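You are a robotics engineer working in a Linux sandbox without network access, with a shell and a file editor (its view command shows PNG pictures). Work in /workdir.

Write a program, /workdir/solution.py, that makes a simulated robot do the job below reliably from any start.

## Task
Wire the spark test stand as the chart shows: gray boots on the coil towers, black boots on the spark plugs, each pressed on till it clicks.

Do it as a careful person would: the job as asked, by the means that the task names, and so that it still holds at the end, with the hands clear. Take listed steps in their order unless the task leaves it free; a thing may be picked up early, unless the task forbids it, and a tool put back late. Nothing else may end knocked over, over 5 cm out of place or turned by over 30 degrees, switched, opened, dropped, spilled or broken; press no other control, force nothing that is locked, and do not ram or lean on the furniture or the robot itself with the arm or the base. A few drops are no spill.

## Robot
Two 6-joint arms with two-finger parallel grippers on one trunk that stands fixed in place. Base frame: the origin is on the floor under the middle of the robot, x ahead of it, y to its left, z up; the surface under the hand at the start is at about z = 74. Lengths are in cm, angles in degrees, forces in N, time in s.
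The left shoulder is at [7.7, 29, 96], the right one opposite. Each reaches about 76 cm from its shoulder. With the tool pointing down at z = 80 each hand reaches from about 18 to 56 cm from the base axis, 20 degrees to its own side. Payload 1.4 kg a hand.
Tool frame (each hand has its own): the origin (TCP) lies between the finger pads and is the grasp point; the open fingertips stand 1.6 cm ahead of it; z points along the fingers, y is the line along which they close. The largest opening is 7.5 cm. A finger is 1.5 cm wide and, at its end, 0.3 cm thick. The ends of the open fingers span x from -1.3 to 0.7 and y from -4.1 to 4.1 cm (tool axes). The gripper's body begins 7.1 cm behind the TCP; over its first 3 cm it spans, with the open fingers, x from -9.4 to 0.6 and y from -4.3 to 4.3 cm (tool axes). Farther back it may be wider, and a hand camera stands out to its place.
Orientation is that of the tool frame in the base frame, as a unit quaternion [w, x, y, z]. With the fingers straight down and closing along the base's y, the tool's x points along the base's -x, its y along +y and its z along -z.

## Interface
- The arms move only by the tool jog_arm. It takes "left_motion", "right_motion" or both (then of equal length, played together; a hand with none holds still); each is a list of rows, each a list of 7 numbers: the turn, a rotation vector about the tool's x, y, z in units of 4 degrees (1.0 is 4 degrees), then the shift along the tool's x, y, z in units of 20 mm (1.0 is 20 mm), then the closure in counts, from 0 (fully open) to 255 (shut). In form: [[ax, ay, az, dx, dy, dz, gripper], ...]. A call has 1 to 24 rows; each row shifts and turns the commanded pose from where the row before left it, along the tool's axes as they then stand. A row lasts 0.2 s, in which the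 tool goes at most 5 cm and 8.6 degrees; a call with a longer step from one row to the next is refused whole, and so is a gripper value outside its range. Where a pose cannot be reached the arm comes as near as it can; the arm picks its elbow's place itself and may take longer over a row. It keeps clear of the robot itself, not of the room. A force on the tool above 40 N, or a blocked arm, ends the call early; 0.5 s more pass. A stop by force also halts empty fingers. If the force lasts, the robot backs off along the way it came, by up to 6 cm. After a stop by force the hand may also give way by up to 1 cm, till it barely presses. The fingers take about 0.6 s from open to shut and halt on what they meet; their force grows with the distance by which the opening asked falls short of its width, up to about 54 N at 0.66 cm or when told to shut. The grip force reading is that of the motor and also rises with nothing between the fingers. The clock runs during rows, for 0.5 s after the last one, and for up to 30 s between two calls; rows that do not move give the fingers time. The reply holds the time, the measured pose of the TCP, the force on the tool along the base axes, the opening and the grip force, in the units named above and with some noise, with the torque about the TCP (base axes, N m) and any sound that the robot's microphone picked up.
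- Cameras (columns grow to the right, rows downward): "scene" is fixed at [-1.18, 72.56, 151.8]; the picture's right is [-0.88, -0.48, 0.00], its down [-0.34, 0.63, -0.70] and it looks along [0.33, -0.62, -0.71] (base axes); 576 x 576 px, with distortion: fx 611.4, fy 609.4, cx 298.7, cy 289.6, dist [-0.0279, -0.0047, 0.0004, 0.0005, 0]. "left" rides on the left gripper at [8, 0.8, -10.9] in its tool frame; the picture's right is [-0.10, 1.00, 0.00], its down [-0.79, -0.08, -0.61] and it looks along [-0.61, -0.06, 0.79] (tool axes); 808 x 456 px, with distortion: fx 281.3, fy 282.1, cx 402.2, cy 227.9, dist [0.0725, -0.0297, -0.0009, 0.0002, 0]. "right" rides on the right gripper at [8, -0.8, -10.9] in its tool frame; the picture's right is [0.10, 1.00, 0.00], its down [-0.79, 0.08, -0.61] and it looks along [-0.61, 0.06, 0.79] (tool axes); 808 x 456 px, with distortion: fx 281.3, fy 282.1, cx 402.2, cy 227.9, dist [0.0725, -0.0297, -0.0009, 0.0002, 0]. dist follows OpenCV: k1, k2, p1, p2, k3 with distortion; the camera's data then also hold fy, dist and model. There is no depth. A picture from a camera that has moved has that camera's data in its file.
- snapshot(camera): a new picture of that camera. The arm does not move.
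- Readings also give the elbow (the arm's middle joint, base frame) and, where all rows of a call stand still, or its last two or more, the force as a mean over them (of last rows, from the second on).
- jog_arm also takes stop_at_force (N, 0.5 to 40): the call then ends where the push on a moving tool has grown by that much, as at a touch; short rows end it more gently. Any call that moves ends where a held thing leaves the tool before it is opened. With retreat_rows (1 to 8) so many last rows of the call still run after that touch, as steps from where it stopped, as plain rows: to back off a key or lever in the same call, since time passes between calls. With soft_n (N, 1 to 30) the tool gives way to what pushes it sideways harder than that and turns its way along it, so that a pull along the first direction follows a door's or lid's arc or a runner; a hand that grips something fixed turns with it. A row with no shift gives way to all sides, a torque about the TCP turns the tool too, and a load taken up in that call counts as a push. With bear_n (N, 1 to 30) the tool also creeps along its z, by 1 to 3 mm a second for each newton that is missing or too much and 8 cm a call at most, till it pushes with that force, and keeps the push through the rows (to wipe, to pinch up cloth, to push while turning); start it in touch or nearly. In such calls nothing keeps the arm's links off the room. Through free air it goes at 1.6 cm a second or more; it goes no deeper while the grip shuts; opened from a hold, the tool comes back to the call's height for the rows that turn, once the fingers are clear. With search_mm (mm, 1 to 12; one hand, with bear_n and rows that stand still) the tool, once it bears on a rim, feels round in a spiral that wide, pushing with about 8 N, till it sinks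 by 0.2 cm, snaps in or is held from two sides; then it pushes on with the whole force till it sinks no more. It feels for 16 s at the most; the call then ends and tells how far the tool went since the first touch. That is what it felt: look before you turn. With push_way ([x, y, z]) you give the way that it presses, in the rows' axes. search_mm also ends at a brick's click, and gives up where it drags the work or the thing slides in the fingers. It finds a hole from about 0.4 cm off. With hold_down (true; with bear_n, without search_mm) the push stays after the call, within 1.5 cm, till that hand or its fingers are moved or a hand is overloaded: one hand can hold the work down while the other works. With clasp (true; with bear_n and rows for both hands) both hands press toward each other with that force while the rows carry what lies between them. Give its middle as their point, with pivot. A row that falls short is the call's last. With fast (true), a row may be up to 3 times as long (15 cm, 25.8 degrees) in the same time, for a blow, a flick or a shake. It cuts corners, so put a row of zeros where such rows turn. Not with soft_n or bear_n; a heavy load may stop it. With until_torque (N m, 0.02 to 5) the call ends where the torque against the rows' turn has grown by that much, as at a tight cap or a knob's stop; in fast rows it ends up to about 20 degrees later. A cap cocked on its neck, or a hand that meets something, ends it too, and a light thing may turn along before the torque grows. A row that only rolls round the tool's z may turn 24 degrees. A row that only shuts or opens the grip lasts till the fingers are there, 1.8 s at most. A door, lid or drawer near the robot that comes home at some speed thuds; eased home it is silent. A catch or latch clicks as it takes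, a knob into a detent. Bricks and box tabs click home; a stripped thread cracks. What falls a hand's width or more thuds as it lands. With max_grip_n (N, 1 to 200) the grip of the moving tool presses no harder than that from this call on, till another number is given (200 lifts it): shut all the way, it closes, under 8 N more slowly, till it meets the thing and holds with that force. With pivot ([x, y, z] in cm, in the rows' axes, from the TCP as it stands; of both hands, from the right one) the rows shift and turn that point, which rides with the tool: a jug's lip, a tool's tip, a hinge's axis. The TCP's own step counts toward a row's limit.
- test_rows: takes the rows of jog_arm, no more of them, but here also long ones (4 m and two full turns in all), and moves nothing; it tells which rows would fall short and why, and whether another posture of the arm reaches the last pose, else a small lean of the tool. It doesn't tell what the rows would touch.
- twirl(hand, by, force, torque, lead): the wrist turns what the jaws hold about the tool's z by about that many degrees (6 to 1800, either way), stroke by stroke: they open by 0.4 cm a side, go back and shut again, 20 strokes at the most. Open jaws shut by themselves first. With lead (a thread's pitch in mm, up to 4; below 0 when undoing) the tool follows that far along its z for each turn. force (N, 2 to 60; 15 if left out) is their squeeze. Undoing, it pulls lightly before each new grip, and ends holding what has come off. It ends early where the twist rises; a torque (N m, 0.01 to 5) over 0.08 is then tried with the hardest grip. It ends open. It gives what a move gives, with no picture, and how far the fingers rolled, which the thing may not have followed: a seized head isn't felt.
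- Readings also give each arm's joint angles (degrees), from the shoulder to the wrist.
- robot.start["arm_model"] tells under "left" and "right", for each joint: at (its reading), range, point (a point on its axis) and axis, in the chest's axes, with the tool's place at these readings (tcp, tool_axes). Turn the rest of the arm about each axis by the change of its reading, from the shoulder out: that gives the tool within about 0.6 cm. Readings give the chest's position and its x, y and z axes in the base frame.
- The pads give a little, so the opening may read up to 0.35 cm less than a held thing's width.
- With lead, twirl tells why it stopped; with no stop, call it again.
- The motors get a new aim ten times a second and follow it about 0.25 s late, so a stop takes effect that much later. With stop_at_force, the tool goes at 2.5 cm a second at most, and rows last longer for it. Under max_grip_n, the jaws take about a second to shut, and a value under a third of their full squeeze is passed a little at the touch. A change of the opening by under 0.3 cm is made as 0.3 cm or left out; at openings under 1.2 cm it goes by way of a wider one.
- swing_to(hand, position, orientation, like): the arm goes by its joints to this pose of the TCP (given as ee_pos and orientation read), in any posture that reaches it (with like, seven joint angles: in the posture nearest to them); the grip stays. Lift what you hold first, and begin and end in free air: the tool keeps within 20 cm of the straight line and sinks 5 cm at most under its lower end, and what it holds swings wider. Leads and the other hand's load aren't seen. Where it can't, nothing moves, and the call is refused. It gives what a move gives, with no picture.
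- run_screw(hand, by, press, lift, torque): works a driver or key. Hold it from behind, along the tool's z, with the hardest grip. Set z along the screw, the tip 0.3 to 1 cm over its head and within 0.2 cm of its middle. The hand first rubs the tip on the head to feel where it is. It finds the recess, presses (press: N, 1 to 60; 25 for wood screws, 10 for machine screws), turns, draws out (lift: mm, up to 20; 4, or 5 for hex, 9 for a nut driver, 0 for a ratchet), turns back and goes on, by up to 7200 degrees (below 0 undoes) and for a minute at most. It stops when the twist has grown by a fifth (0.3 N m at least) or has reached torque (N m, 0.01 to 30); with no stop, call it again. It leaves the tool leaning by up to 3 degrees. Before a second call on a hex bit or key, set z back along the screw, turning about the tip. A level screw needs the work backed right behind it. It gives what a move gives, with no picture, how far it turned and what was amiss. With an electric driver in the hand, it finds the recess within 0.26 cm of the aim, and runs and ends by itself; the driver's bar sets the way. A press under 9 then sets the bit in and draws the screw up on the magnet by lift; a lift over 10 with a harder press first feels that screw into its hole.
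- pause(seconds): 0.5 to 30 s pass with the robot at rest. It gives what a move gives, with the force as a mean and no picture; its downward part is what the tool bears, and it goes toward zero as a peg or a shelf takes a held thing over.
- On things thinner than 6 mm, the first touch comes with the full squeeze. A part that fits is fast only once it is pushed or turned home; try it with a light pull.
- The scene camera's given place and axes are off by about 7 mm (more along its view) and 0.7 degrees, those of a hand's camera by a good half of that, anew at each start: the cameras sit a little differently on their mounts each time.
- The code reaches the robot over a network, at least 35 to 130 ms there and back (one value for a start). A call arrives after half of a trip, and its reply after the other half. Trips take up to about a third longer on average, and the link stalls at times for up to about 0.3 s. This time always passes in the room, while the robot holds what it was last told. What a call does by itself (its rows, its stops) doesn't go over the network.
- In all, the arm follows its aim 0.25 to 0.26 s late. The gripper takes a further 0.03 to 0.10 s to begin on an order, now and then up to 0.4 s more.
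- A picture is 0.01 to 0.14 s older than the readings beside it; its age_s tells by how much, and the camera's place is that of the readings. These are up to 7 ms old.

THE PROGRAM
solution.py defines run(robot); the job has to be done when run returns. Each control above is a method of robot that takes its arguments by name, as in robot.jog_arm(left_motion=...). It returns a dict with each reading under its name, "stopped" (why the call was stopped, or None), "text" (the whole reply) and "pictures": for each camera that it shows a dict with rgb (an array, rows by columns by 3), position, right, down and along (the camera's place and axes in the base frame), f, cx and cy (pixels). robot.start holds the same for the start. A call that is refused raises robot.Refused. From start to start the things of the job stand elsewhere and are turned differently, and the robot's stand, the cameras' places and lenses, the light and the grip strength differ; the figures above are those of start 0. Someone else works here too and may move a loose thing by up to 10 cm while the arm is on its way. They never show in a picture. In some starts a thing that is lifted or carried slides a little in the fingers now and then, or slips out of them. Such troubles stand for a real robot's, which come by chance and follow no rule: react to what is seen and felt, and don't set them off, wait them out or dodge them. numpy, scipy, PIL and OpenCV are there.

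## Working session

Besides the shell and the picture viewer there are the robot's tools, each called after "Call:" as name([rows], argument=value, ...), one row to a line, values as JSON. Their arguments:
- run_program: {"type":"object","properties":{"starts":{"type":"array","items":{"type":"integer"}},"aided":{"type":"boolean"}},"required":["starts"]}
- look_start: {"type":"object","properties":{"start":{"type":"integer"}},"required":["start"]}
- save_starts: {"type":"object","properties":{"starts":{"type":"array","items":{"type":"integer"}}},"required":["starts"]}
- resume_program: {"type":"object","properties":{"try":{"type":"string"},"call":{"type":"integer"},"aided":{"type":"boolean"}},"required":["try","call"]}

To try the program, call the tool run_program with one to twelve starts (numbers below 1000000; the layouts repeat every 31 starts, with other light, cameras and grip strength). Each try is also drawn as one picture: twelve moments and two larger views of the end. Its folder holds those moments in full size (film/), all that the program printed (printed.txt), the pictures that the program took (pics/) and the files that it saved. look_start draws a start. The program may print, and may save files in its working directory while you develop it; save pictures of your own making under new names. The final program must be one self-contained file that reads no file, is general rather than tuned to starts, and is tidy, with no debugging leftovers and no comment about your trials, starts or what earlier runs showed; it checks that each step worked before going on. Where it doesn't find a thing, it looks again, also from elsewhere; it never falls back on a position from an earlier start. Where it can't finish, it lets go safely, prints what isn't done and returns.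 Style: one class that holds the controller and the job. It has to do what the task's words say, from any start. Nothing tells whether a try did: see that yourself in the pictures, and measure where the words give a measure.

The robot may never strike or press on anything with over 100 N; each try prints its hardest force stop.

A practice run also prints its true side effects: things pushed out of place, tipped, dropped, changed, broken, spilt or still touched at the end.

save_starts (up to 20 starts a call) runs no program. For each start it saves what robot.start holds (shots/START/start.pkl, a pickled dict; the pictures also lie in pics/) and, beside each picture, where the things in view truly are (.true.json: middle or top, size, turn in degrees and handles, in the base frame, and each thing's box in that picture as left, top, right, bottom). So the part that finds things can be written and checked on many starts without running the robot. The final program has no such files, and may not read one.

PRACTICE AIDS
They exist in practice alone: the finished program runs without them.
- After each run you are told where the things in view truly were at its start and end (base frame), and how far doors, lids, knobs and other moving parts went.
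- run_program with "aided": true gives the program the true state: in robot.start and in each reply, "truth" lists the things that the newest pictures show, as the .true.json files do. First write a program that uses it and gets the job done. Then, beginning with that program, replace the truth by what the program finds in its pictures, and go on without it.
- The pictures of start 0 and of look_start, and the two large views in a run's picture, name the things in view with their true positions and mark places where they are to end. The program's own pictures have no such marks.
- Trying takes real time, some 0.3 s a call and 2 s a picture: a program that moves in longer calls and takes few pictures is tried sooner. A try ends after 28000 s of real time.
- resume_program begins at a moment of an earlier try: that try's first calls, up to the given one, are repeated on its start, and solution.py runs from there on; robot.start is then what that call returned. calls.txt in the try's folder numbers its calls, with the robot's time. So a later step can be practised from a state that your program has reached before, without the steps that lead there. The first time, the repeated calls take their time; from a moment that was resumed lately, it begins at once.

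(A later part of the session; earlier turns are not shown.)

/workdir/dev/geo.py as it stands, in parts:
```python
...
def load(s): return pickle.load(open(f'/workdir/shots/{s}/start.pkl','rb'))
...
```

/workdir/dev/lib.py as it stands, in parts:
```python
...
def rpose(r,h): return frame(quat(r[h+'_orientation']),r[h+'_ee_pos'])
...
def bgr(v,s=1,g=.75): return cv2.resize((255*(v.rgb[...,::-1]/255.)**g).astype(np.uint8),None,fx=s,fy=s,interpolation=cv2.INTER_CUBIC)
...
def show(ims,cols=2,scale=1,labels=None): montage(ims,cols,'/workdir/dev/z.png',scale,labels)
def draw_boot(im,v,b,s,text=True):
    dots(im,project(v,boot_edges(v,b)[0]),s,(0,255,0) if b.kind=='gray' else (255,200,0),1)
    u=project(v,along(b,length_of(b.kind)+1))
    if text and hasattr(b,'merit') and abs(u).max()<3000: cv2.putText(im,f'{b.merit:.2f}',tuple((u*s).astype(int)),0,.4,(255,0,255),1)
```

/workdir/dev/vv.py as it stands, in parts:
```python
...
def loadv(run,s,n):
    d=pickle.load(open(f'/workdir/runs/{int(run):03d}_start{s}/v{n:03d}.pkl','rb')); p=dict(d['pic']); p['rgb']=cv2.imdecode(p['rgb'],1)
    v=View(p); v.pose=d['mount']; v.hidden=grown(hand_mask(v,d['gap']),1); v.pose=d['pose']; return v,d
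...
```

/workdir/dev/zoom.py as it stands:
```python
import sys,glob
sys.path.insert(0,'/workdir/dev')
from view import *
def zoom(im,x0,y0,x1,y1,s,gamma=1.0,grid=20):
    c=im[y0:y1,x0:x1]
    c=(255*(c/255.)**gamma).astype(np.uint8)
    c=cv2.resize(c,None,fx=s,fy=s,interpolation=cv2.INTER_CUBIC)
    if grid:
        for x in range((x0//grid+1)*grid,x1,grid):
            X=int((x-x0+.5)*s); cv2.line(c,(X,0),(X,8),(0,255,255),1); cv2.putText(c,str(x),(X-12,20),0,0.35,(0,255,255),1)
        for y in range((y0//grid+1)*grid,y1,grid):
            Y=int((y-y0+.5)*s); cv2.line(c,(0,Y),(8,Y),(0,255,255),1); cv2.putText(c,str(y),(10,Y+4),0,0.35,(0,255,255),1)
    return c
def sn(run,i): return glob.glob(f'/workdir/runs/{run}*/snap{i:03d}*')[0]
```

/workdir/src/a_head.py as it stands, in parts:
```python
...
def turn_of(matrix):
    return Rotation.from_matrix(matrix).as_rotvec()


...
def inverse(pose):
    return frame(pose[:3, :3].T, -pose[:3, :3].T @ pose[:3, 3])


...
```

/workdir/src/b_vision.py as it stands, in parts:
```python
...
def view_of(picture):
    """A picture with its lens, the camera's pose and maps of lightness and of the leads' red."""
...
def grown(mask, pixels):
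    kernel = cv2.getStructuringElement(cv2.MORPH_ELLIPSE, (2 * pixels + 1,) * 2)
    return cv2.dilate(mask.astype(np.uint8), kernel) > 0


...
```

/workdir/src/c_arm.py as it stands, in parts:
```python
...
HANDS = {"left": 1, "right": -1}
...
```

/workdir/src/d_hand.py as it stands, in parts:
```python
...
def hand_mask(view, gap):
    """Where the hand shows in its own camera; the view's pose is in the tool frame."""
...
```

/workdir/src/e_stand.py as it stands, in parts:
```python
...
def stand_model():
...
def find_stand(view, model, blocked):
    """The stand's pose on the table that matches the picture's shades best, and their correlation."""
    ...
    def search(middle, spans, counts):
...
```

Call:
run_program(starts=[0,3,6,9], aided=true)

```text
start 0: the program ran to its end; ended at 213 s after 172 calls; force stops 0; side effects: none; picture: runs/016_start0/film.png
truly, at the start (base frame, cm): red ignition lead middle [35.6, 47.1, 74.8]; gray boot middle [29.0, 37.8, 75.0], turned 159.0 degrees; black boot middle [41.0, 36.8, 75.0], turned -153.0 degrees; red ignition lead middle [23.7, -25.0, 74.5]; gray boot middle [28.2, -15.9, 75.0], turned -18.0 degrees; black boot middle [31.8, -18.2, 74.9], turned 16.0 degrees; red ignition lead middle [33.8, 34.5, 74.5]; gray boot middle [29.6, 25.3, 75.0], turned 8.0 degrees; black boot middle [33.9, 23.9, 74.9], turned 2.0 degrees; red ignition lead middle [34.1, -30.3, 74.8]; gray boot middle [34.5, -20.2, 75.1], turned -85.0 degrees; black boot middle [30.1, -20.6, 76.1], turned -91.0 degrees; red ignition lead middle [42.6, 41.7, 74.5]; gray boot middle [45.4, 32.1, 75.1], turned 102.0 degrees; black boot middle [49.4, 33.7, 74.9], turned -158.0 degrees; red ignition lead middle [44.9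, -23.4, 74.5]
truly, at the end (base frame, cm): red ignition lead middle [35.3, 47.3, 74.8]; gray boot middle [27.4, 38.6, 75.0], turned 151.0 degrees; black boot middle [41.0, 36.8, 75.0], turned -153.0 degrees; red ignition lead middle [23.7, -25.0, 74.5]; red ignition lead middle [28.9, 14.1, 81.9]; gray boot middle [35.8, 11.0, 77.8], turned 88.0 degrees; black boot middle [41.1, 15.0, 84.3], turned -104.0 degrees; red ignition lead middle [34.1, -30.3, 74.8]; gray boot middle [34.5, -20.2, 75.1], turned -85.0 degrees; red ignition lead middle [42.6, 41.7, 74.5]; gray boot middle [45.4, 32.1, 75.1], turned 77.0 degrees; black boot middle [49.4, 33.7, 74.9], turned -157.0 degrees; red ignition lead middle [44.9, -23.4, 74.5]; gray boot middle [46.6, -13.3, 75.0], turned 13.0 degrees; black boot middle [50.9, -14.7, 74.9], turned 5.0 degrees; red ignition lead middle [54.2, 31.9, 74.5]
op 4 t 213.2 real 395 {'D': 2.2, '3': 1.6}

start 3: the program ran to its end; ended at 171 s after 132 calls; force stops 0; side effects: none; picture: runs/016_start3/film.png
truly, at the start (base frame, cm): red ignition lead middle [22.9, 21.6, 74.5]; gray boot middle [18.2, 12.7, 75.0], turned 11.0 degrees; black boot middle [22.3, 11.0, 74.9], turned 163.0 degrees; red ignition lead middle [32.1, -48.2, 74.5]; gray boot middle [24.2, -42.1, 75.0], turned 44.0 degrees; black boot middle [27.5, -38.5, 74.9], turned 55.0 degrees; red ignition lead middle [26.6, 12.2, 74.5]; gray boot middle [24.8, 2.1, 75.1], turned 51.0 degrees; black boot middle [29.3, 2.2, 74.9], turned 136.0 degrees; red ignition lead middle [41.6, -43.1, 74.9]; gray boot middle [36.2, -35.1, 75.0], turned -140.0 degrees; black boot middle [37.8, -33.6, 74.9], turned -144.0 degrees; red ignition lead middle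 [54.5, 17.3, 74.5]; gray boot middle [49.8, 8.4, 75.0], turned 46.0 degrees; black boot middle [53.9, 6.7, 74.9], turned -10.0 degrees; red ignition lead middle [51.3, -39.2, 74.5]
truly, at the end (base frame, cm): red ignition lead middle [22.9, 21.6, 74.5]; red ignition lead middle [32.1, -48.2, 74.5]; gray boot middle [24.2, -42.1, 75.0], turned 44.0 degrees; black boot middle [27.5, -38.5, 74.9], turned 55.0 degrees; red ignition lead middle [20.8, -7.5, 76.4]; gray boot middle [30.7, -9.0, 77.7], turned 122.0 degrees; black boot middle [27.9, -14.1, 76.7], turned -110.0 degrees; red ignition lead middle [41.6, -43.1, 74.9]; gray boot middle [36.2, -35.1, 75.0], turned -140.0 degrees; black boot middle [37.8, -33.6, 74.9], turned -144.0 degrees; red ignition lead middle [54.5, 17.3, 74.5]; gray boot middle [49.8, 8.4, 75.0], turned 46.0 degrees; black boot middle [53.9, 6.7, 74.9], turned -10.0 degrees; red ignition lead middle [51.3, -39.2, 74.5]; gray boot middle [49.0, -29.3, 75.0], turned 18.0 degrees; black boot middle [53.4, -28.8, 74.9], turned 26.0 degrees
ove
    super().move(lead, post)
    ~~~~~~~~~~~~^^^^^^^^^^^^
  File "solution.py", line 1358, in move
    rolled = self.pick(boot, source, post, depth)
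  File "solution.py", line 1265, in pick
    raise RuntimeError("the boot isn't where it was seen")
RuntimeError: the boot isn't where it was seen

op 3 t 171.2 real 324 {'5': 1.6, 'D': 2.2}

start 6: the program ran to its end; ended at 119 s after 89 calls; force stops 0; side effects: none; picture: runs/016_start6/film.png
truly, at the start (base frame, cm): red ignition lead middle [26.2, 24.0, 74.5]; gray boot middle [27.8, 14.1, 75.0], turned -160.0 degrees; black boot middle [32.1, 15.3, 74.9], turned -160.0 degrees; red ignition lead middle [38.5, -30.2, 74.5]; gray boot middle [31.9, -22.5, 75.0], turned 46.0 degrees; black boot middle [35.5, -20.0, 74.9], turned 64.0 degrees; red ignition lead middle [43.8, 32.1, 74.5]; gray boot middle [40.6, 22.6, 75.0], turned 20.0 degrees; black boot middle [44.9, 21.6, 74.9], turned 100.0 degrees; red ignition lead middle [46.7, -41.2, 74.5]; gray boot middle [44.3, -31.6, 75.0], turned 4.0 degrees; black boot middle [47.5, -30.6, 74.9], turned 107.0 degrees; red ignition lead middle [53.5, 27.7, 74.5]; gray boot middle [51.4, 17.8, 75.0], turned 26.0 degrees; black boot middle [55.8, 17.3, 74.9], turned 107.0 degrees; red ignition lead middle [60.2, -33.6, 74.5]
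truly, at the end (base frame, cm): red ignition lead middle [35.4, -1.6, 81.0]; gray boot middle [40.2, 7.8, 77.8], turned -58.0 degrees; black boot middle [46.0, -7.7, 84.3], turned 95.0 degrees; red ignition lead middle [38.5, -30.2, 74.5]; gray boot middle [31.9, -22.5, 75.0], turned 46.0 degrees; black boot middle [35.5, -20.0, 74.9], turned 64.0 degrees; red ignition lead middle [43.8, 32.1, 74.5]; gray boot middle [40.6, 22.6, 75.0], turned 20.0 degrees; black boot middle [44.9, 21.6, 74.9], turned 100.0 degrees; red ignition lead middle [46.7, -41.2, 74.5]; gray boot middle [44.3, -31.6, 75.0], turned 4.0 degrees; black boot middle [47.5, -30.6, 74.9], turned 107.0 degrees; red ignition lead middle [53.5, 27.7, 74.5]; gray boot middle [51.4, 17.8, 75.0], turned 26.0 degrees; black boot middle [55.8, 17.3, 74.9], turned 107.0 degrees; red ignition lead middle [60.2, -33.6, 74.5]
ove
    super().move(lead, post)
    ~~~~~~~~~~~~^^^^^^^^^^^^
  File "solution.py", line 1358, in move
    rolled = self.pick(boot, source, post, depth)
  File "solution.py", line 1265, in pick
    raise RuntimeError("the boot isn't where it was seen")
RuntimeError: the boot isn't where it was seen

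op 2 t 119.1 real 192 {'A': 1.1, '5': 1.6}

start 9: the program ran to its end; ended at 205 s after 168 calls; force stops 0; side effects: none; picture: runs/016_start9/film.png
truly, at the start (base frame, cm): red ignition lead middle [33.1, 27.9, 74.5]; gray boot middle [35.1, 18.0, 75.0], turned 50.0 degrees; black boot middle [39.3, 19.4, 74.9], turned 130.0 degrees; red ignition lead middle [37.6, -30.6, 76.3]; gray boot middle [35.3, -21.2, 75.1], turned 11.0 degrees; black boot middle [37.1, -20.3, 75.4], turned 2.0 degrees; red ignition lead middle [50.5, 38.9, 74.5]; gray boot middle [47.1, 29.4, 75.0], turned 19.0 degrees; black boot middle [51.4, 28.4, 74.9], turned 100.0 degrees; red ignition lead middle [40.9, -23.0, 74.5]; gray boot middle [38.9, -13.0, 75.0], turned 32.0 degrees; black boot middle [43.3, -12.7, 74.9], turned 32.0 degrees; red ignition lead middle [61.7, 33.3, 74.5]; gray boot middle [60.8, 23.2, 75.0], turned 32.0 degrees; black boot middle [65.3, 23.3, 74.9], turned 117.0 degrees; red ignition lead middle [55.6, -28.8, 74.5]
truly, at the end (base frame, cm): red ignition lead middle [33.0, 27.8, 74.5]; gray boot middle [35.1, 18.0, 75.0], turned 51.0 degrees; black boot middle [39.3, 19.4, 74.9], turned 30.0 degrees; red ignition lead middle [37.6, -30.6, 76.3]; gray boot middle [35.3, -21.2, 75.1], turned 11.0 degrees; black boot middle [37.1, -20.3, 75.4], turned 2.0 degrees; red ignition lead middle [38.9, 9.6, 81.7]; gray boot middle [45.8, 6.0, 77.8], turned 78.0 degrees; black boot middle [51.0, 10.0, 84.4], turned 144.0 degrees; red ignition lead middle [40.9, -23.0, 74.5]; gray boot middle [38.9, -13.0, 75.0], turned 32.0 degrees; black boot middle [43.3, -12.7, 74.9], turned 32.0 degrees; red ignition lead middle [61.7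, 33.3, 74.5]; gray boot middle [60.8, 23.2, 75.0], turned 32.0 degrees; black boot middle [65.3, 23.3, 74.9], turned 117.0 degrees; red ignition lead middle [55.6, -28.8, 74.5]
op 4 t 204.8 real 382 {'D': 2.2, '3': 1.6}
```

```bash
cd /workdir; cat > dev/lg.py <<'E'
# lg.py run start ops [kinds]   kinds: letters l(ook) t(ravel) r(each) p(lan) h(eld) b(oot) s(lide) S(slide in full) o(loose) q(squeeze)
import sys,re
def ids(a): return [k for x in a.split(',') for k in (range(int(x.split('-')[0]),int(x.split('-')[-1])+1))]
run,start,ops=int(sys.argv[1]),sys.argv[2],ids(sys.argv[3]); K=sys.argv[4] if len(sys.argv)>4 else 'hbsq'
op=-1; sl=[]
def sq(l): return re.sub(r'\[ ','[',re.sub(r' +',' ',l.strip())).replace('. ',' ').replace(' ]',']')
def flush():
    if sl and 's' in K: print('    ',' '.join(sl))
    sl.clear()
for l in open(f'/workdir/runs/{run:03d}_start{start}/log.txt'):
    m=re.match(r'== op (\d+)',l)
    if m: flush(); op=int(m[1])
    if op not in ops: continue
    w=l.split()
    if not w: continue
    if re.match(r'c\d+$',w[0]):
        if 'S' in K: print(sq(l))
        m=re.search(r'mouth \[(.*?)\].*F \[(.*?)\]',l); x=[float(v) for v in m[1].split()]; F=[float(v) for v in m[2].split(',')]
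        sl.append(f'{x[0]:.2f}/{-F[0]:.0f}'+(f'({x[1]:.1f},{x[2]:.1f})' if max(abs(x[1]),abs(x[2]))>0.2 else '')); continue
    key={'look':'l','travel':'t','reach':'r','plan':'p','held':'h','boot':'b','slide':'s','loose':'o','squeeze':'q'}.get(w[0])
    if w[0]=='!!' and 'snap' in l: sl.append('SNAP'); continue
    flush()
    if key=='s':
        if 's' in K: sl.append(sq(l))
    elif key is None:
        if not l.startswith(('  File','    ','Traceback')) or w[0] in('!!','#'): print(sq(l)[:200])
    elif key in K: print('  ',sq(l)[:330 if key=='o' else 170])
flush()
E
python dev/lg.py 16 0 0-4; python dev/lg.py 16 3 0-4 hbsqo; 
```

```text
== op 0 D->A c10 t19 real 25
   boot g[-6.57 16.31 1.05] yaw-101 up-0 m1.04 | est-true [0.69 -1.49 0.04] up -0.2 tilt 90
   squeeze 200 gap 1.24 53.9
   held slip 3.4 grip [2.24 0 0.76] y0 l-0 p20 mouth [-6.97 14.25 4.93] | est-true [0.67 -1.53 0.11] up -2.3 tilt 90
   held slip 0.3 grip [2.24 0 0.76] y0 l-0 p20 mouth [-1.41 14.01 3.67] | est-true [0.37 -1.78 0.04] up 0.3 tilt 94
   held slip 0.4 grip [2.24 0 0.76] y0 l-0 p20 mouth [-0.63 13.97 3.75] | est-true [0.35 -1.78 0.03] up 0.1 tilt 93
     slide A 1.7 -0.27/5 0.10/-1 0.27/3 0.37/0 0.42/5 0.50/3 0.60/3 0.65/6 0.91/5 1.07/10 1.14/9 1.21/12 1.30/14 1.38/8 1.09/6
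== op 1 D->5 c52 t79 real 127
   boot b[-3.7 23.94 0.91] yaw29 up-1 m1.04 | est-true [1.1 -1.76 -0.02] up -1.2 tilt 90
   squeeze 200 gap 1.62 54.2
   held slip 1.6 grip [2.9 0.01 0.94] y-0 l0 p5 mouth [-1.27 25.28 4.66] | est-true [1.19 -1.71 -0.11] up -1.5 tilt 90
   held slip 1.2 grip [2.88 0.02 0.93] y-0 l0 p6 mouth [4.51 -1.31 13.13] | est-true [-0.05 -2.02 -0.16] up -1.0 tilt 92
   held slip 1.3 grip [2.88 -0.01 0.93] y0 l-0 p6 mouth [5.32 -1.96 10.28] | est-true [-0.19 -2.09 -0.27] up 0.3 tilt 93
     slide 5 1.8 -0.17/5 0.20/2 0.38/5 0.49/5 0.73/6 0.78/6 0.84/-1 0.92/6 1.01/-0 1.13/13 1.29/5(0.2,-0.1) 1.41/6(0.2,-0.1) 2.04/12 1.80/-4(0.2,-0.2)
== op 2 D->D c89 t122 real 218
   boot g[-1.12 13.8 3.85] yaw6 up-1 m0.98 | est-true [0.47 -1.88 -0.01] up -1.4 tilt 89
   squeeze 200 gap 1.93 53.8
     slide A -1.0 0.99/-1 0.95/3 0.94/3 0.90/2 0.90/-1 0.86/-1(0.2,-0.1) 0.78/1(0.2,-0.1) 0.67/0(0.2,-0.1) 0.49/-4(0.2,-0.1) 0.26/-5(0.2,-0.1) -0.11/-6(0.3,-0.2) -3.22/-1(1.3,-1.4) -3.18/-0(1.2,-1.4)
   held slip 1.5 grip [2.09 0.04 0.47] y-0 l0 p31 mouth [-0.76 1.98 4.53] | est-true [-0.25 -1.88 -0.07] up 3.8 tilt 93
   held slip 2.1 grip [2.06 -0 0.44] y0 l-0 p32 mouth [-0.62 1.96 3.68] | est-true [-0.21 -1.79 0.03] up -0.2 tilt 90
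     slide D 2.8 -0.16/2 0.16/2 0.31/3 0.36/6 0.53/4 0.60/8 0.66/7 0.91/6 1.13/7 1.24/13 1.26/11 1.30/13 1.38/15 1.47/18 SNAP 1.88/16 1.63/1
== op 3 D->3 c134 t171 real 321
   boot b[4.69 -1.86 10.31] yaw-4 up-0 m1.04 | est-true [-0.31 -2.18 -0.06] up -0.1 tilt 92
   squeeze 200 gap 1.62 54.4
     slide 5 -1.0 1.27/-5 1.22/2(-0.2,0.0) 1.01/-4(-0.2,-0.0) 0.82/-7(-0.2,-0.0) -0.41/-2(-0.3,-0.2) -1.42/-3(-0.4,-0.1) -1.55/-0(-0.3,-0.1)
   held slip 1.4 grip [2.91 -0.02 0.51] y0 l-0 p19 mouth [4.51 5.99 13.66] | est-true [0.17 -2.1 -0.04] up 0.5 tilt 93
   held slip 0.2 grip [2.91 -0.02 0.51] y0 l-0 p19 mouth [5.23 5.95 10.28] | est-true [0.09 -2.18 -0.09] up 0.1 tilt 92
     slide 3 1.8 -0.28/3 -0.02/3 0.34/4 0.62/4 0.74/4 0.82/5 0.87/-0 0.92/4 1.02/-0 1.08/2 1.53/7 1.67/11 1.77/12 1.81/13 1.58/-2
== op 4 E->H c172 t213 real 395
== end 213.2 394.9202175140381
== op 0 D->A c10 t18 real 22
   loose b[22.57 17.76 0.72] yaw-103 up-3 m1.04; g[-12.94 23.66 0.97] yaw-104 up-0 m1.04; g[-6.46 13.15 1] yaw-83 up-0 m1.04; g[18.51 19.37 1.05] yaw-106 up2 m1.04; b[-1.87 13.25 0.77] yaw-82 up-2 m1.04; b[-8.84 21.99 0.78] yaw-106 up-2 m0.90; g[18.03 30.36 1] yaw-86 up0 m0.84
   boot g[-6.32 13.19 1.06] yaw-82 up-1 m1.04 | est-true [-1.17 0.07 -0.01] up -1.2 tilt 90
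   squeeze 200 gap 1.23 57.4
   held slip 2.3 grip [1.87 -0.02 0.86] y0 l-0 p9 mouth [-5.97 11.1 4.69] | est-true [-1 -0 0.1] up -2.4 tilt 90
   held slip 3.3 grip [1.94 0.02 0.87] y-0 l0 p4 mouth [-1.39 14.22 4.07] | est-true [-1.34 0.07 0.1] up 5.2 tilt 98
   held slip 0.3 grip [1.94 0.02 0.87] y-0 l0 p4 mouth [-0.67 13.94 3.78] | est-true [-1.31 0.1 0.08] up 0.6 tilt 94
     slide A 1.7 -0.35/3 0.03/0 0.27/3 0.38/3 0.53/5 0.64/4 0.72/-1 0.75/4 0.81/8 0.93/6(0.2,-0.0) 1.29/9 1.37/12(0.2,0.0) 1.46/14(0.2,0.0) 1.56/7(0.2,0.0) 1.18/-1
== op 1 D->5 c49 t73 real 119
   loose b[-2.4 23.89 0.47] yaw25 up-8 m1.04; b[-8.87 22 0.86] yaw-106 up-1 m0.96
   boot b[-2.48 23.87 0.88] yaw25 up-10 m1.04 | est-true [-1.14 0.08 -0.38] up -9.8 tilt 79
   squeeze 200 gap 1.62 56.4
   held slip 2.7 grip [2.55 0.06 0.71] y-1 l0 p11 mouth [0.35 25.42 4.29] | est-true [-1.12 0.17 -0.43] up -9.8 tilt 79
   held slip 1.7 grip [2.52 0.09 0.69] y-1 l0 p12 mouth [4.29 -0.91 13.25] | est-true [-0.57 -0.08 -0.36] up -0.8 tilt 89
   held slip 0.9 grip [2.52 0.07 0.69] y-1 l0 p11 mouth [5.24 -2.1 10.31] | est-true [-0.61 -0.01 -0.46] up 0.4 tilt 90
     slide 5 1.8 -0.21/6 0.25/-1 0.67/4 0.97/4(0.1,-0.3) 1.12/5(0.1,-0.3) 1.27/6(0.1,-0.3) 1.35/6(0.1,-0.2) 1.55/6(0.1,-0.2) 1.60/6(0.1,-0.3) 1.64/11(0.1,-0.3) 1.72/8 1.77/8 1.90/2(0.2,-0.2) 1.58/1(0.1,-0.4)
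== op 2 D->D c86 t116 real 212
   boot g[-1.25 14.07 3.81] yaw-1 up2 m1.04 | est-true [-1.39 -0.01 0.16] up 1.9 tilt 93
   squeeze 200 gap 1.93 57.7
     slide A -1.0 0.79/1 0.76/-0 0.70/-4 0.63/-5 0.31/-3 -1.15/-2 -1.14/1(0.1,-0.4)
   held slip 1.1 grip [1.91 0.02 0.93] y-0 l0 p11 mouth [-1.32 1.9 3.81] | est-true [-1.22 -0.1 0.15] up 0.4 tilt 92
   held slip 0.3 grip [1.91 0.02 0.93] y-0 l0 p11 mouth [-0.67 1.88 3.72] | est-true [-1.27 -0.12 0.17] up -0.2 tilt 92
     slide D 2.8 -0.31/2 -0.03/2 0.26/3 0.32/5 0.37/3 0.50/4 0.62/3 0.75/7 1.16/8 1.24/9 1.32/6 1.36/5(0.2,-0.0) 1.40/8(0.2,-0.0) 1.52/7(0.2,0.0) 1.64/10(0.3,-0.0) 1.76/17(0.3,0.0) 1.97/18(0.5,-0.0) 2.01/25(0.5,-0.0) SNAP 2.39/26(0.6,-0.0) 1.65/3
== op 3 D->3 c129 t166 real 318
RuntimeError: the boot isn't where it was seen
== end 171.2 324.2392520904541
```

```bash
cd /workdir; python dev/lg.py 16 6 0-4 hbsq; python dev/lg.py 16 9 0-4 hbs
```

```text
== op 0 D->A c10 t18 real 24
   boot g[-13.34 19.98 1.06] yaw-68 up-1 m1.04 | est-true [-0.61 0.29 0.06] up -0.8 tilt 90
   squeeze 200 gap 1.22 55.2
   held slip 2.2 grip [2.18 -0.01 0.73] y0 l-0 p19 mouth [-12.62 18.09 4.94] | est-true [-0.66 0.37 0.13] up -2.1 tilt 90
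   held slip 1.2 grip [2.17 0.02 0.73] y-0 l0 p19 mouth [-1.29 14.22 3.74] | est-true [-0.83 0.49 0.14] up 0.0 tilt 93
   held slip 0.2 grip [2.17 0.02 0.73] y-0 l0 p19 mouth [-0.6 13.96 3.74] | est-true [-0.84 0.46 0.15] up -0.0 tilt 93
     slide A 1.7 -0.29/2 0.08/1 0.28/4 0.31/4 0.40/3 0.48/2 0.58/7 0.64/6 0.70/8 1.06/5 1.15/10 1.23/11 1.31/7 1.39/10 1.09/0
== op 1 D->5 c48 t69 real 108
   boot b[-1.96 21.41 0.89] yaw15 up-2 m1.04 | est-true [-0.71 0.36 -0.01] up -1.8 tilt 90
   squeeze 200 gap 1.62 54.7
   held slip 1.1 grip [2.99 0.02 0.89] y-0 l0 p12 mouth [0.61 22.07 4.59] | est-true [-0.81 0.43 0] up -2.5 tilt 90
   held slip 2.8 grip [2.97 -0.04 0.89] y1 l-0 p12 mouth [4.48 -0.59 12.76] | est-true [-0.54 0.52 -0.05] up 0.1 tilt 93
   held slip 0.8 grip [2.97 -0.06 0.89] y1 l-0 p12 mouth [5.28 -2.06 10.29] | est-true [-0.53 0.49 -0.01] up -0.1 tilt 92
     slide 5 1.8 -0.19/6(-0.1,0.3) 0.06/-1 0.32/6 0.58/-1 0.72/8 0.91/8 0.98/-3 1.07/10 1.15/9(0.2,-0.0) 1.22/16(0.3,-0.1) 1.29/7(0.3,-0.1) 1.54/10(0.3,-0.0) 1.84/10(0.2,-0.0) 1.63/-5
== op 2 D->D c86 t113 real 184
RuntimeError: the boot isn't where it was seen
== end 119.1 192.06535363197327
== op 0 D->A c10 t19 real 24
   boot g[0.96 25.41 1.07] yaw-97 up-1 m1.04 | est-true [-1.02 0.5 0.07] up -0.6 tilt 90
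   held slip 0.6 grip [2.2 -0 0.89] y0 l0 p17 mouth [0.61 23.31 4.76] | est-true [-0.91 0.47 -0.02] up -0.5 tilt 90
   held slip 0.2 grip [2.2 -0 0.89] y0 l0 p17 mouth [-1.29 14.13 3.72] | est-true [-0.91 0.54 -0.07] up -0.2 tilt 91
   held slip 0.2 grip [2.2 -0 0.89] y0 l0 p17 mouth [-0.62 13.9 3.78] | est-true [-1.02 0.51 -0.13] up 0.0 tilt 91
     slide A 1.7 -0.21/3 0.23/3 0.47/4 0.52/5 0.58/-0 0.63/-0 0.68/7 0.74/8 0.80/8 0.85/10 0.94/8 1.35/10 1.41/12 1.50/13 1.58/8 1.26/4
== op 1 D->5 c49 t71 real 112
   boot b[-4.24 25.39 0.9] yaw33 up-4 m1.04 | est-true [-1.07 0.59 -0.1] up -3.8 tilt 86
   held slip 1.2 grip [2.98 0.02 0.92] y-0 l0 p12 mouth [-2.04 26.93 4.42] | est-true [-1.1 0.5 -0.09] up -4.4 tilt 86
   held slip 4.8 grip [2.97 -0.08 0.91] y1 l-0 p12 mouth [4.55 -1.02 12.78] | est-true [-0.69 0.7 -0.13] up 0.1 tilt 91
   held slip 0.9 grip [2.96 -0.09 0.91] y2 l-0 p12 mouth [5.34 -2.03 10.3] | est-true [-0.59 0.82 -0.1] up -0.5 tilt 90
     slide 5 1.8 -0.31/-1 0.09/-9 0.42/10 0.68/-3 0.92/-10 0.95/14 1.09/-7 1.15/-3 1.26/0 1.30/10 1.39/-4 1.45/12 2.00/-9 1.76/10
== op 2 D->D c87 t114 real 193
   boot g[-1.06 13.8 3.83] yaw6 up-1 m0.98 | est-true [-1.11 0.64 0.02] up -1.3 tilt 89
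     slide A -1.0 1.02/-2 1.01/-2 0.96/-4 0.93/-3 0.91/-4 0.88/-2(0.3,-0.1) 0.73/-6 0.52/-6(0.2,-0.1) -1.86/1(0.9,-1.0) -1.81/2(0.8,-1.0)
   held slip 1.7 grip [2.14 0.03 0.5] y-0 l0 p31 mouth [-0.69 2.53 4.2] | est-true [-1.04 0.67 -0.02] up 3.0 tilt 92
   held slip 1.0 grip [2.14 0 0.5] y-0 l0 p31 mouth [-0.61 1.96 3.74] | est-true [-1.06 0.65 -0.07] up 0.1 tilt 89
     slide D 2.8 -0.35/2 -0.11/3 0.15/2 0.35/3 0.39/2 0.47/5(0.2,-0.0) 0.61/6(0.3,0.0) 0.74/7(0.3,0.0) 0.91/7(0.2,0.0) 1.15/6(0.2,0.0) 1.20/10(0.2,-0.0) 1.29/8(0.3,-0.0) 1.35/12(0.3,0.0) 1.47/7(0.3,0.0) 1.61/16(0.3,0.1) SNAP 2.04/13(0.4,0.1) 1.76/4(0.3,-0.0)
== op 3 D->3 c131 t163 real 304
   boot b[4.66 -1.78 10.2] yaw-6 up2 m1.04 | est-true [-0.92 0.76 -0.11] up 2.3 tilt 94
     slide 5 -1.0 1.22/-8(-0.2,-0.0) 1.16/0(-0.3,-0.0) 1.08/-11(-0.3,0.1) -0.57/-0(-0.5,-0.0) -1.67/-4(-0.7,0.2) -1.88/-1(-0.6,-0.1)
   held slip 2.3 grip [3.18 0.03 1.04] y-0 l0 p20 mouth [4.65 5.76 13.28] | est-true [-0.9 0.66 -0.07] up 0.8 tilt 92
   held slip 0.1 grip [3.18 0.03 1.04] y-0 l0 p20 mouth [5.25 5.96 10.31] | est-true [-0.9 0.67 -0.1] up -0.1 tilt 91
     slide 3 1.8 -0.31/7 0.06/5 0.42/5 0.65/5 0.79/-2 0.92/6 0.99/2 1.09/9 1.14/-2 1.18/10 1.23/2 1.75/12 1.85/10 1.63/-2
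== op 4 E->H c168 t205 real 382
== end 204.8 381.89665627479553
```

```bash
cd /workdir/dev; python - <<'E'
from vv import *
ims=[];L=[]
for s,N in ((6,[-1]),(3,[-4,-3,-2,-1]),(0,[-9])):
    fs=sorted(glob.glob(f'/workdir/runs/016_start{s}/v*.pkl'))
    for k in N:
        n=int(fs[k][-7:-4]); v,d=loadv(16,s,n); sc=1.0; im=bgr(v,sc,.7)
        for pose,b0,b in d['fits'][-1:]: draw_boot(im,v,b,sc)
        ims.append(im[0:330,140:700]); L.append(f'{s}.{n}')
show(ims,3,1,L)
E
```

```text
(no output)
```

View /workdir/dev/z.png

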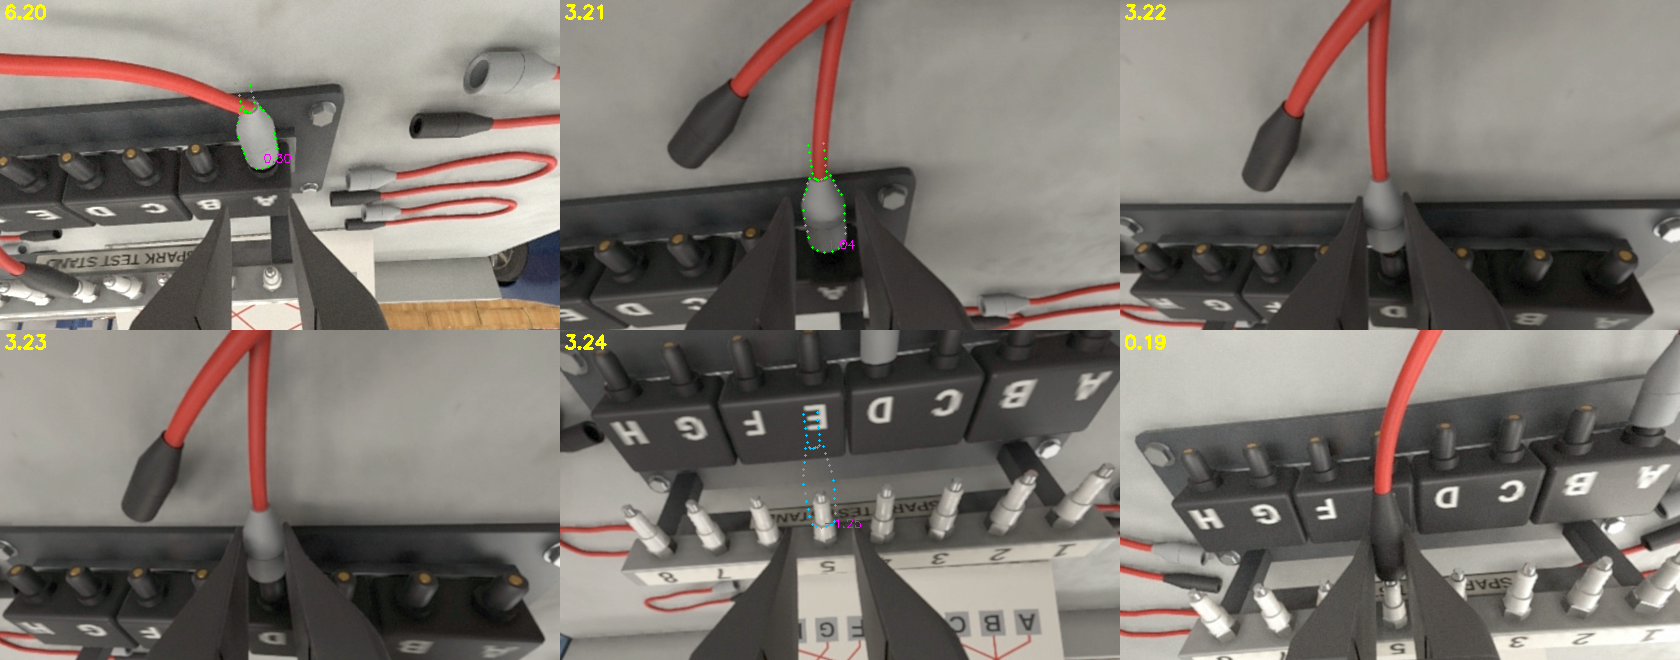

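```bash
cd /workdir/dev; python - <<'E'
from vv import *
ims=[];L=[]
for s,N in ((3,[13,17,19,20]),(6,[13,19])):
    for n in N:
        v,d=loadv(16,s,n); sc=.7; im=bgr(v,sc,.7)
        ims.append(im); L.append(f'{s}.{n}')
show(ims,3,1,L)
E
python lg.py 16 3 1-2 trl | cut -c1-150 | sed -n 12,24p
```

```text
   travel c64 t94 l [1.98 -1.49 14.02] y-1 l-7 p12 err [-0.15 0.45 0.04] q [58 48 57 60 97 52.]
   look 18 c65 l share 0.81 at [1.64 -0.74 13.97] y-1 l-6 p11 corr [-0.19 0.29 -0.09] [0.38 0.29 -0.01] gap 1.61 cpu 1.6
   reach c68 [2.65 -1.83 11.02] y-1 l-7 p12 [-0.22 0.46 -0.13] [-0.11 0.13 -0.05] [0.04 -0.05 -0.03] F [-5.4, 9.9, -1.0]
   look 19 c69 l share 0.76 at [2.59 -1.93 10.97] y-1 l-7 p12 corr [-0.1 -0.06 -0.03] [0.03 -0.04 -0.15] gap 1.61 cpu 1.6
   reach c86 [5.05 -0.81 15.53] y-1 l-6 p11 [-0.07 -0.68 0.5] [-0.14 -0.28 0.34] F [-0.9, 1.8, 0.3]
== op 2 D->D c86 t116 real 212
   travel c88 t122 l [-1.32 14 9.8] y-0 l0 p11 err [0.04 0.05 0.21] q [50 22 108 38 100 46.]
   look 20 c89 l share 0.81 at [-1.38 14.07 10.09] y0 l-1 p11 corr [-0.1 0.01 0.07] [0.06 0.05 -0.02] gap 3.21 cpu 1.8
   reach c91 [-1.62 14.08 4.83] y-1 l0 p12 [-0.01 -0.12 0.16] [0.03 -0.09 -0] F [-1.5, 1.8, -0.1]
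   look 21 c92 l share 0.88 at [-1.45 14.09 4.74] y-1 l-0 p12 corr [0.14 0.1 -0.09] [-0.07 -0.05 0.26] gap 3.21 cpu 1.3
   travel c101 t137 l [-3.57 2.11 4.69] y-0 l-7 p11 err [-0.01 -0.22 0.1] q [61 41 92 31 98 57.]
   look 22 c102 l share 0.88 at [-3.62 2.03 4.72] y-0 l-7 p11 corr [-0.04 0.14 -0.07] [0.36 0.07 0.04] gap 1.93 cpu 2.2
   reach c105 [-2.89 2.13 4.68] y-0 l-7 p11 [-0.03 -0.1 0.04] [-0.06 -0.08 0.04] [0.02 -0.02 -0.02] F [-5.1, 5.8, 0.5]
```

View /workdir/dev/z.png

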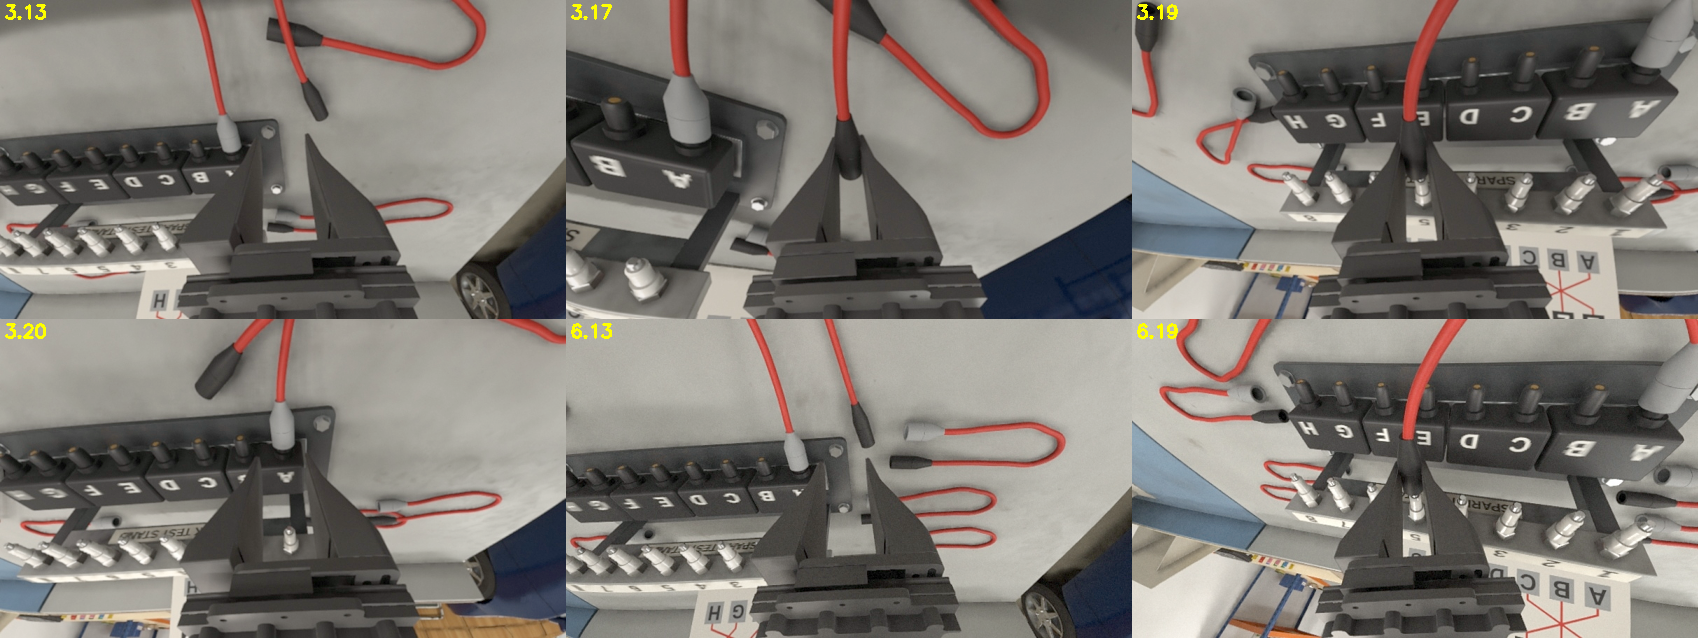

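View /workdir/runs/016_start6/film.png

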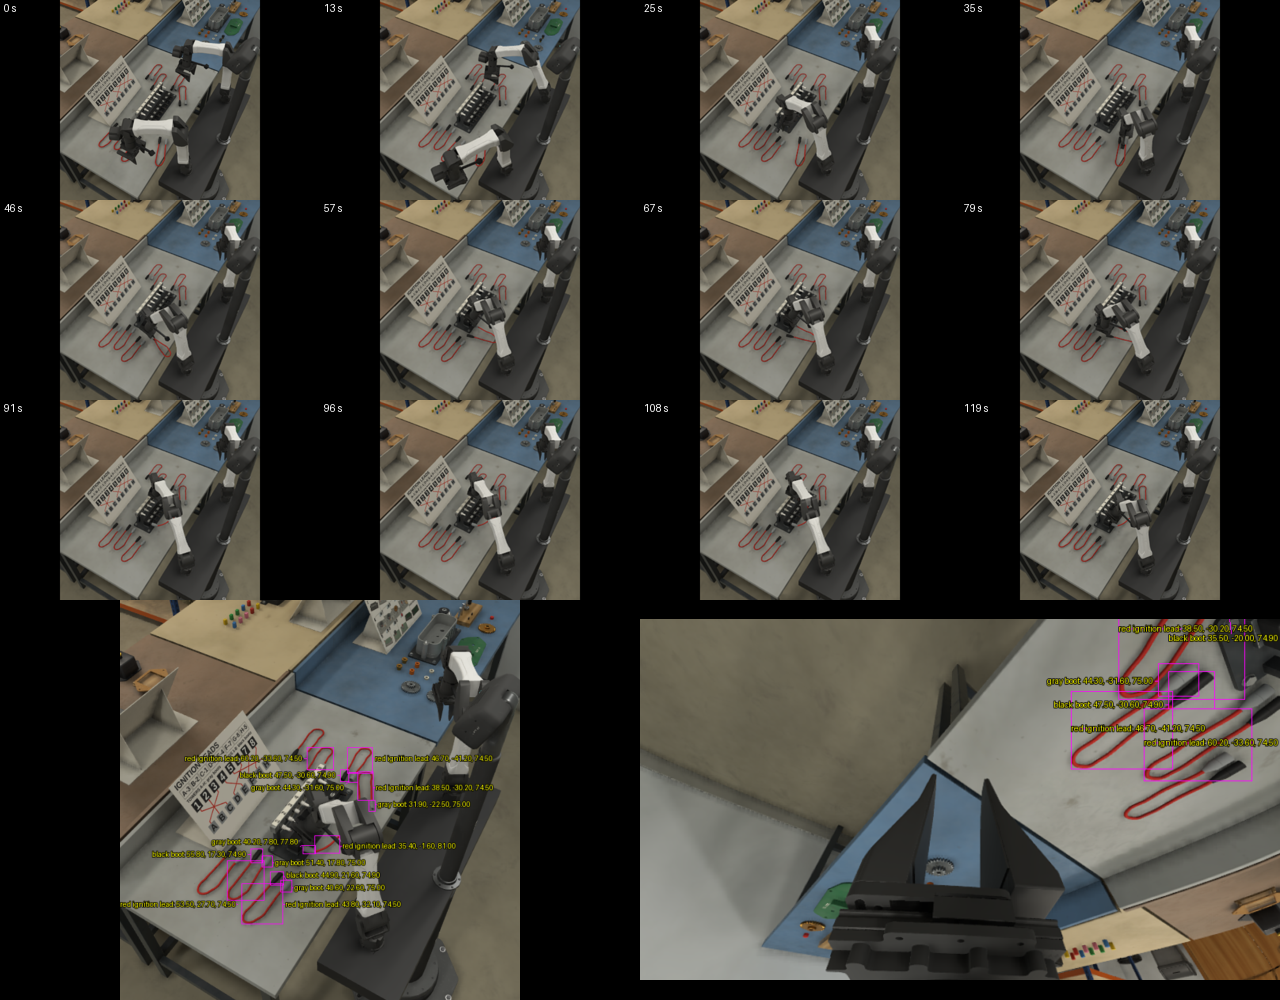

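```bash
cd /workdir/dev; for s in 0 9 6; do python lg.py 16 $s 2 l | sed -n 2p | cut -c1-60; done; python - <<'E'
from vv import *
ims=[];L=[]
for s,N in ((0,[20]),(9,[20]),(6,[20])):
    for n in N:
        v,d=loadv(16,s,n); sc=.7; im=bgr(v,sc,.7)
        ims.append(im); L.append(f'{s}.{n}')
for f in ('016_start6/film/11*','016_start0/film/07*','016_start9/film/07*'):
    g=glob.glob('/workdir/runs/'+f)[0]; im=cv2.imread(g); print(g,im.shape); ims.append(cv2.resize(im[150:330,200:520],(566,319),interpolation=cv2.INTER_CUBIC)); L.append('')
show(ims,3,1,L)
E
```

```text
   look 20 c92 l share 0.87 at [-1.13 13.79 9.63] y-1 l-0 p3
   look 20 c90 l share 0.89 at [-1.24 13.87 9.36] y-0 l-1 p3
   look 20 c89 l share 0.86 at [-1.06 13.77 9.55] y0 l-1 p32
/workdir/runs/016_start6/film/11_119s.png (400, 640, 3)
/workdir/runs/016_start0/film/07_117s.png (400, 640, 3)
/workdir/runs/016_start9/film/07_116s.png (400, 640, 3)
```

View /workdir/dev/z.png

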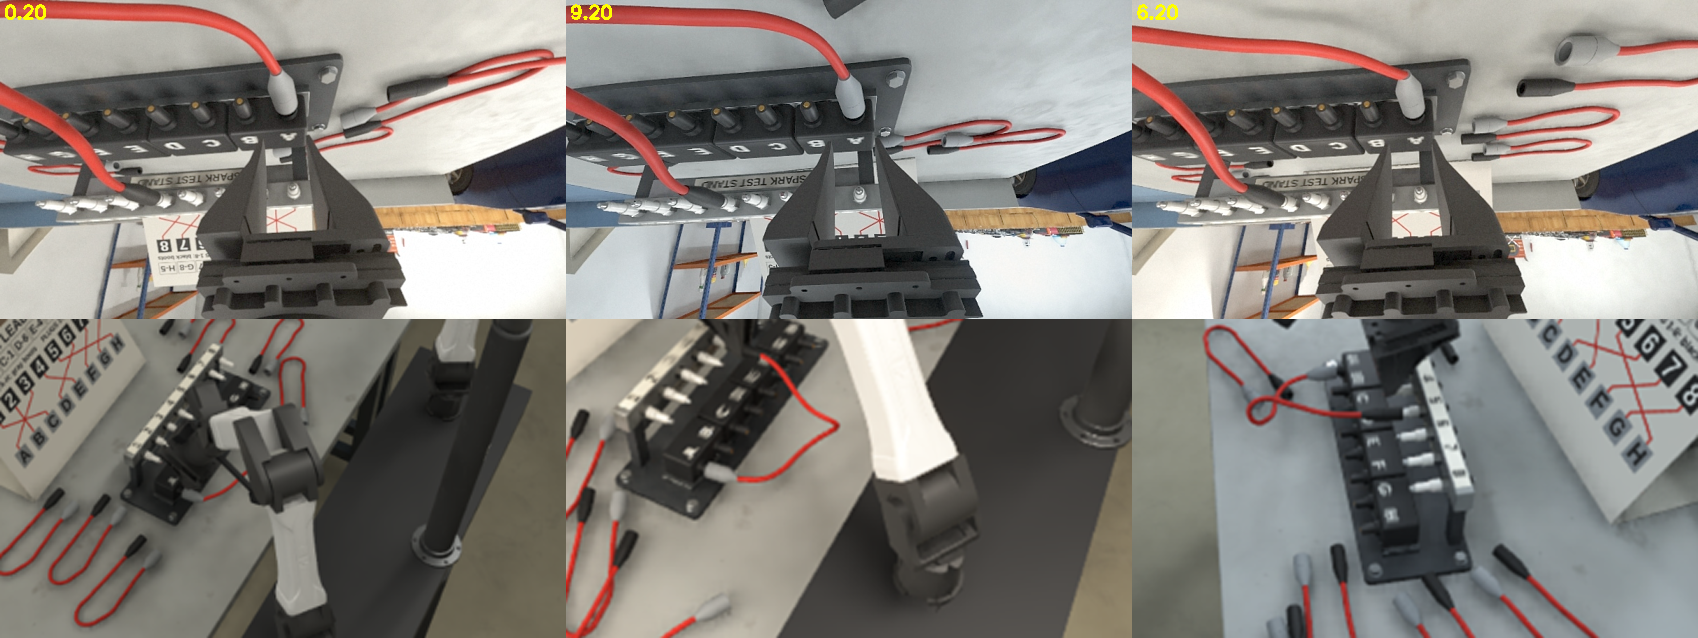

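```bash
cd /workdir/dev; ls *.pkl *.json *.npy 2>/dev/null; cat > t22.py <<'E'
from lib import *
out={}
m=stand_model()
for s in range(31):
    st=pickle.load(open(f'/workdir/shots/{s}/start.pkl','rb')); best=None
    for h in HANDS:
        v=view_of(st['pictures'][h]); pose=v.pose; v.pose=inverse(rpose(st,h))@pose
        bl=grown(hand_mask(v,7.5),6)|v.red; v.pose=pose; T,q=find_stand(v,m,bl)
        if best is None or q>best[1]: best=(T,q)
    out[s]=np.r_[best[0][:3,3],turn_of(best[0][:3,:3])[2]]
pickle.dump(out,open('stands.pkl','wb'))
print(' '.join(f'{s}:({o[0]:.0f},{o[1]:.0f},{np.degrees(o[3]):.0f})' for s,o in sorted(out.items(),key=lambda kv:kv[1][0])))
E
python t22.py
```

```text
G.pkl
good.pkl
items.pkl
mounts.pkl
placed.pkl
22:(27,-6,-4) 3:(30,-11,-6) 16:(30,10,0) 4:(30,-10,-1) 25:(31,-2,-3) 21:(32,11,-1) 28:(32,1,0) 14:(33,11,0) 27:(34,-1,-1) 12:(34,2,0) 23:(34,2,-4) 0:(35,12,-1) 8:(35,-4,-1) 11:(35,28,1) 15:(35,-6,1) 19:(35,-11,1) 24:(35,11,-3) 26:(35,-5,-1) 29:(35,-3,-1) 30:(35,-5,3) 10:(36,7,-4) 18:(36,-1,3) 5:(36,0,1) 20:(37,5,-1) 13:(37,10,3) 2:(40,6,0) 1:(40,-6,-1) 7:(42,-2,3) 17:(42,7,1) 6:(43,-8,0) 9:(46,12,1)
```

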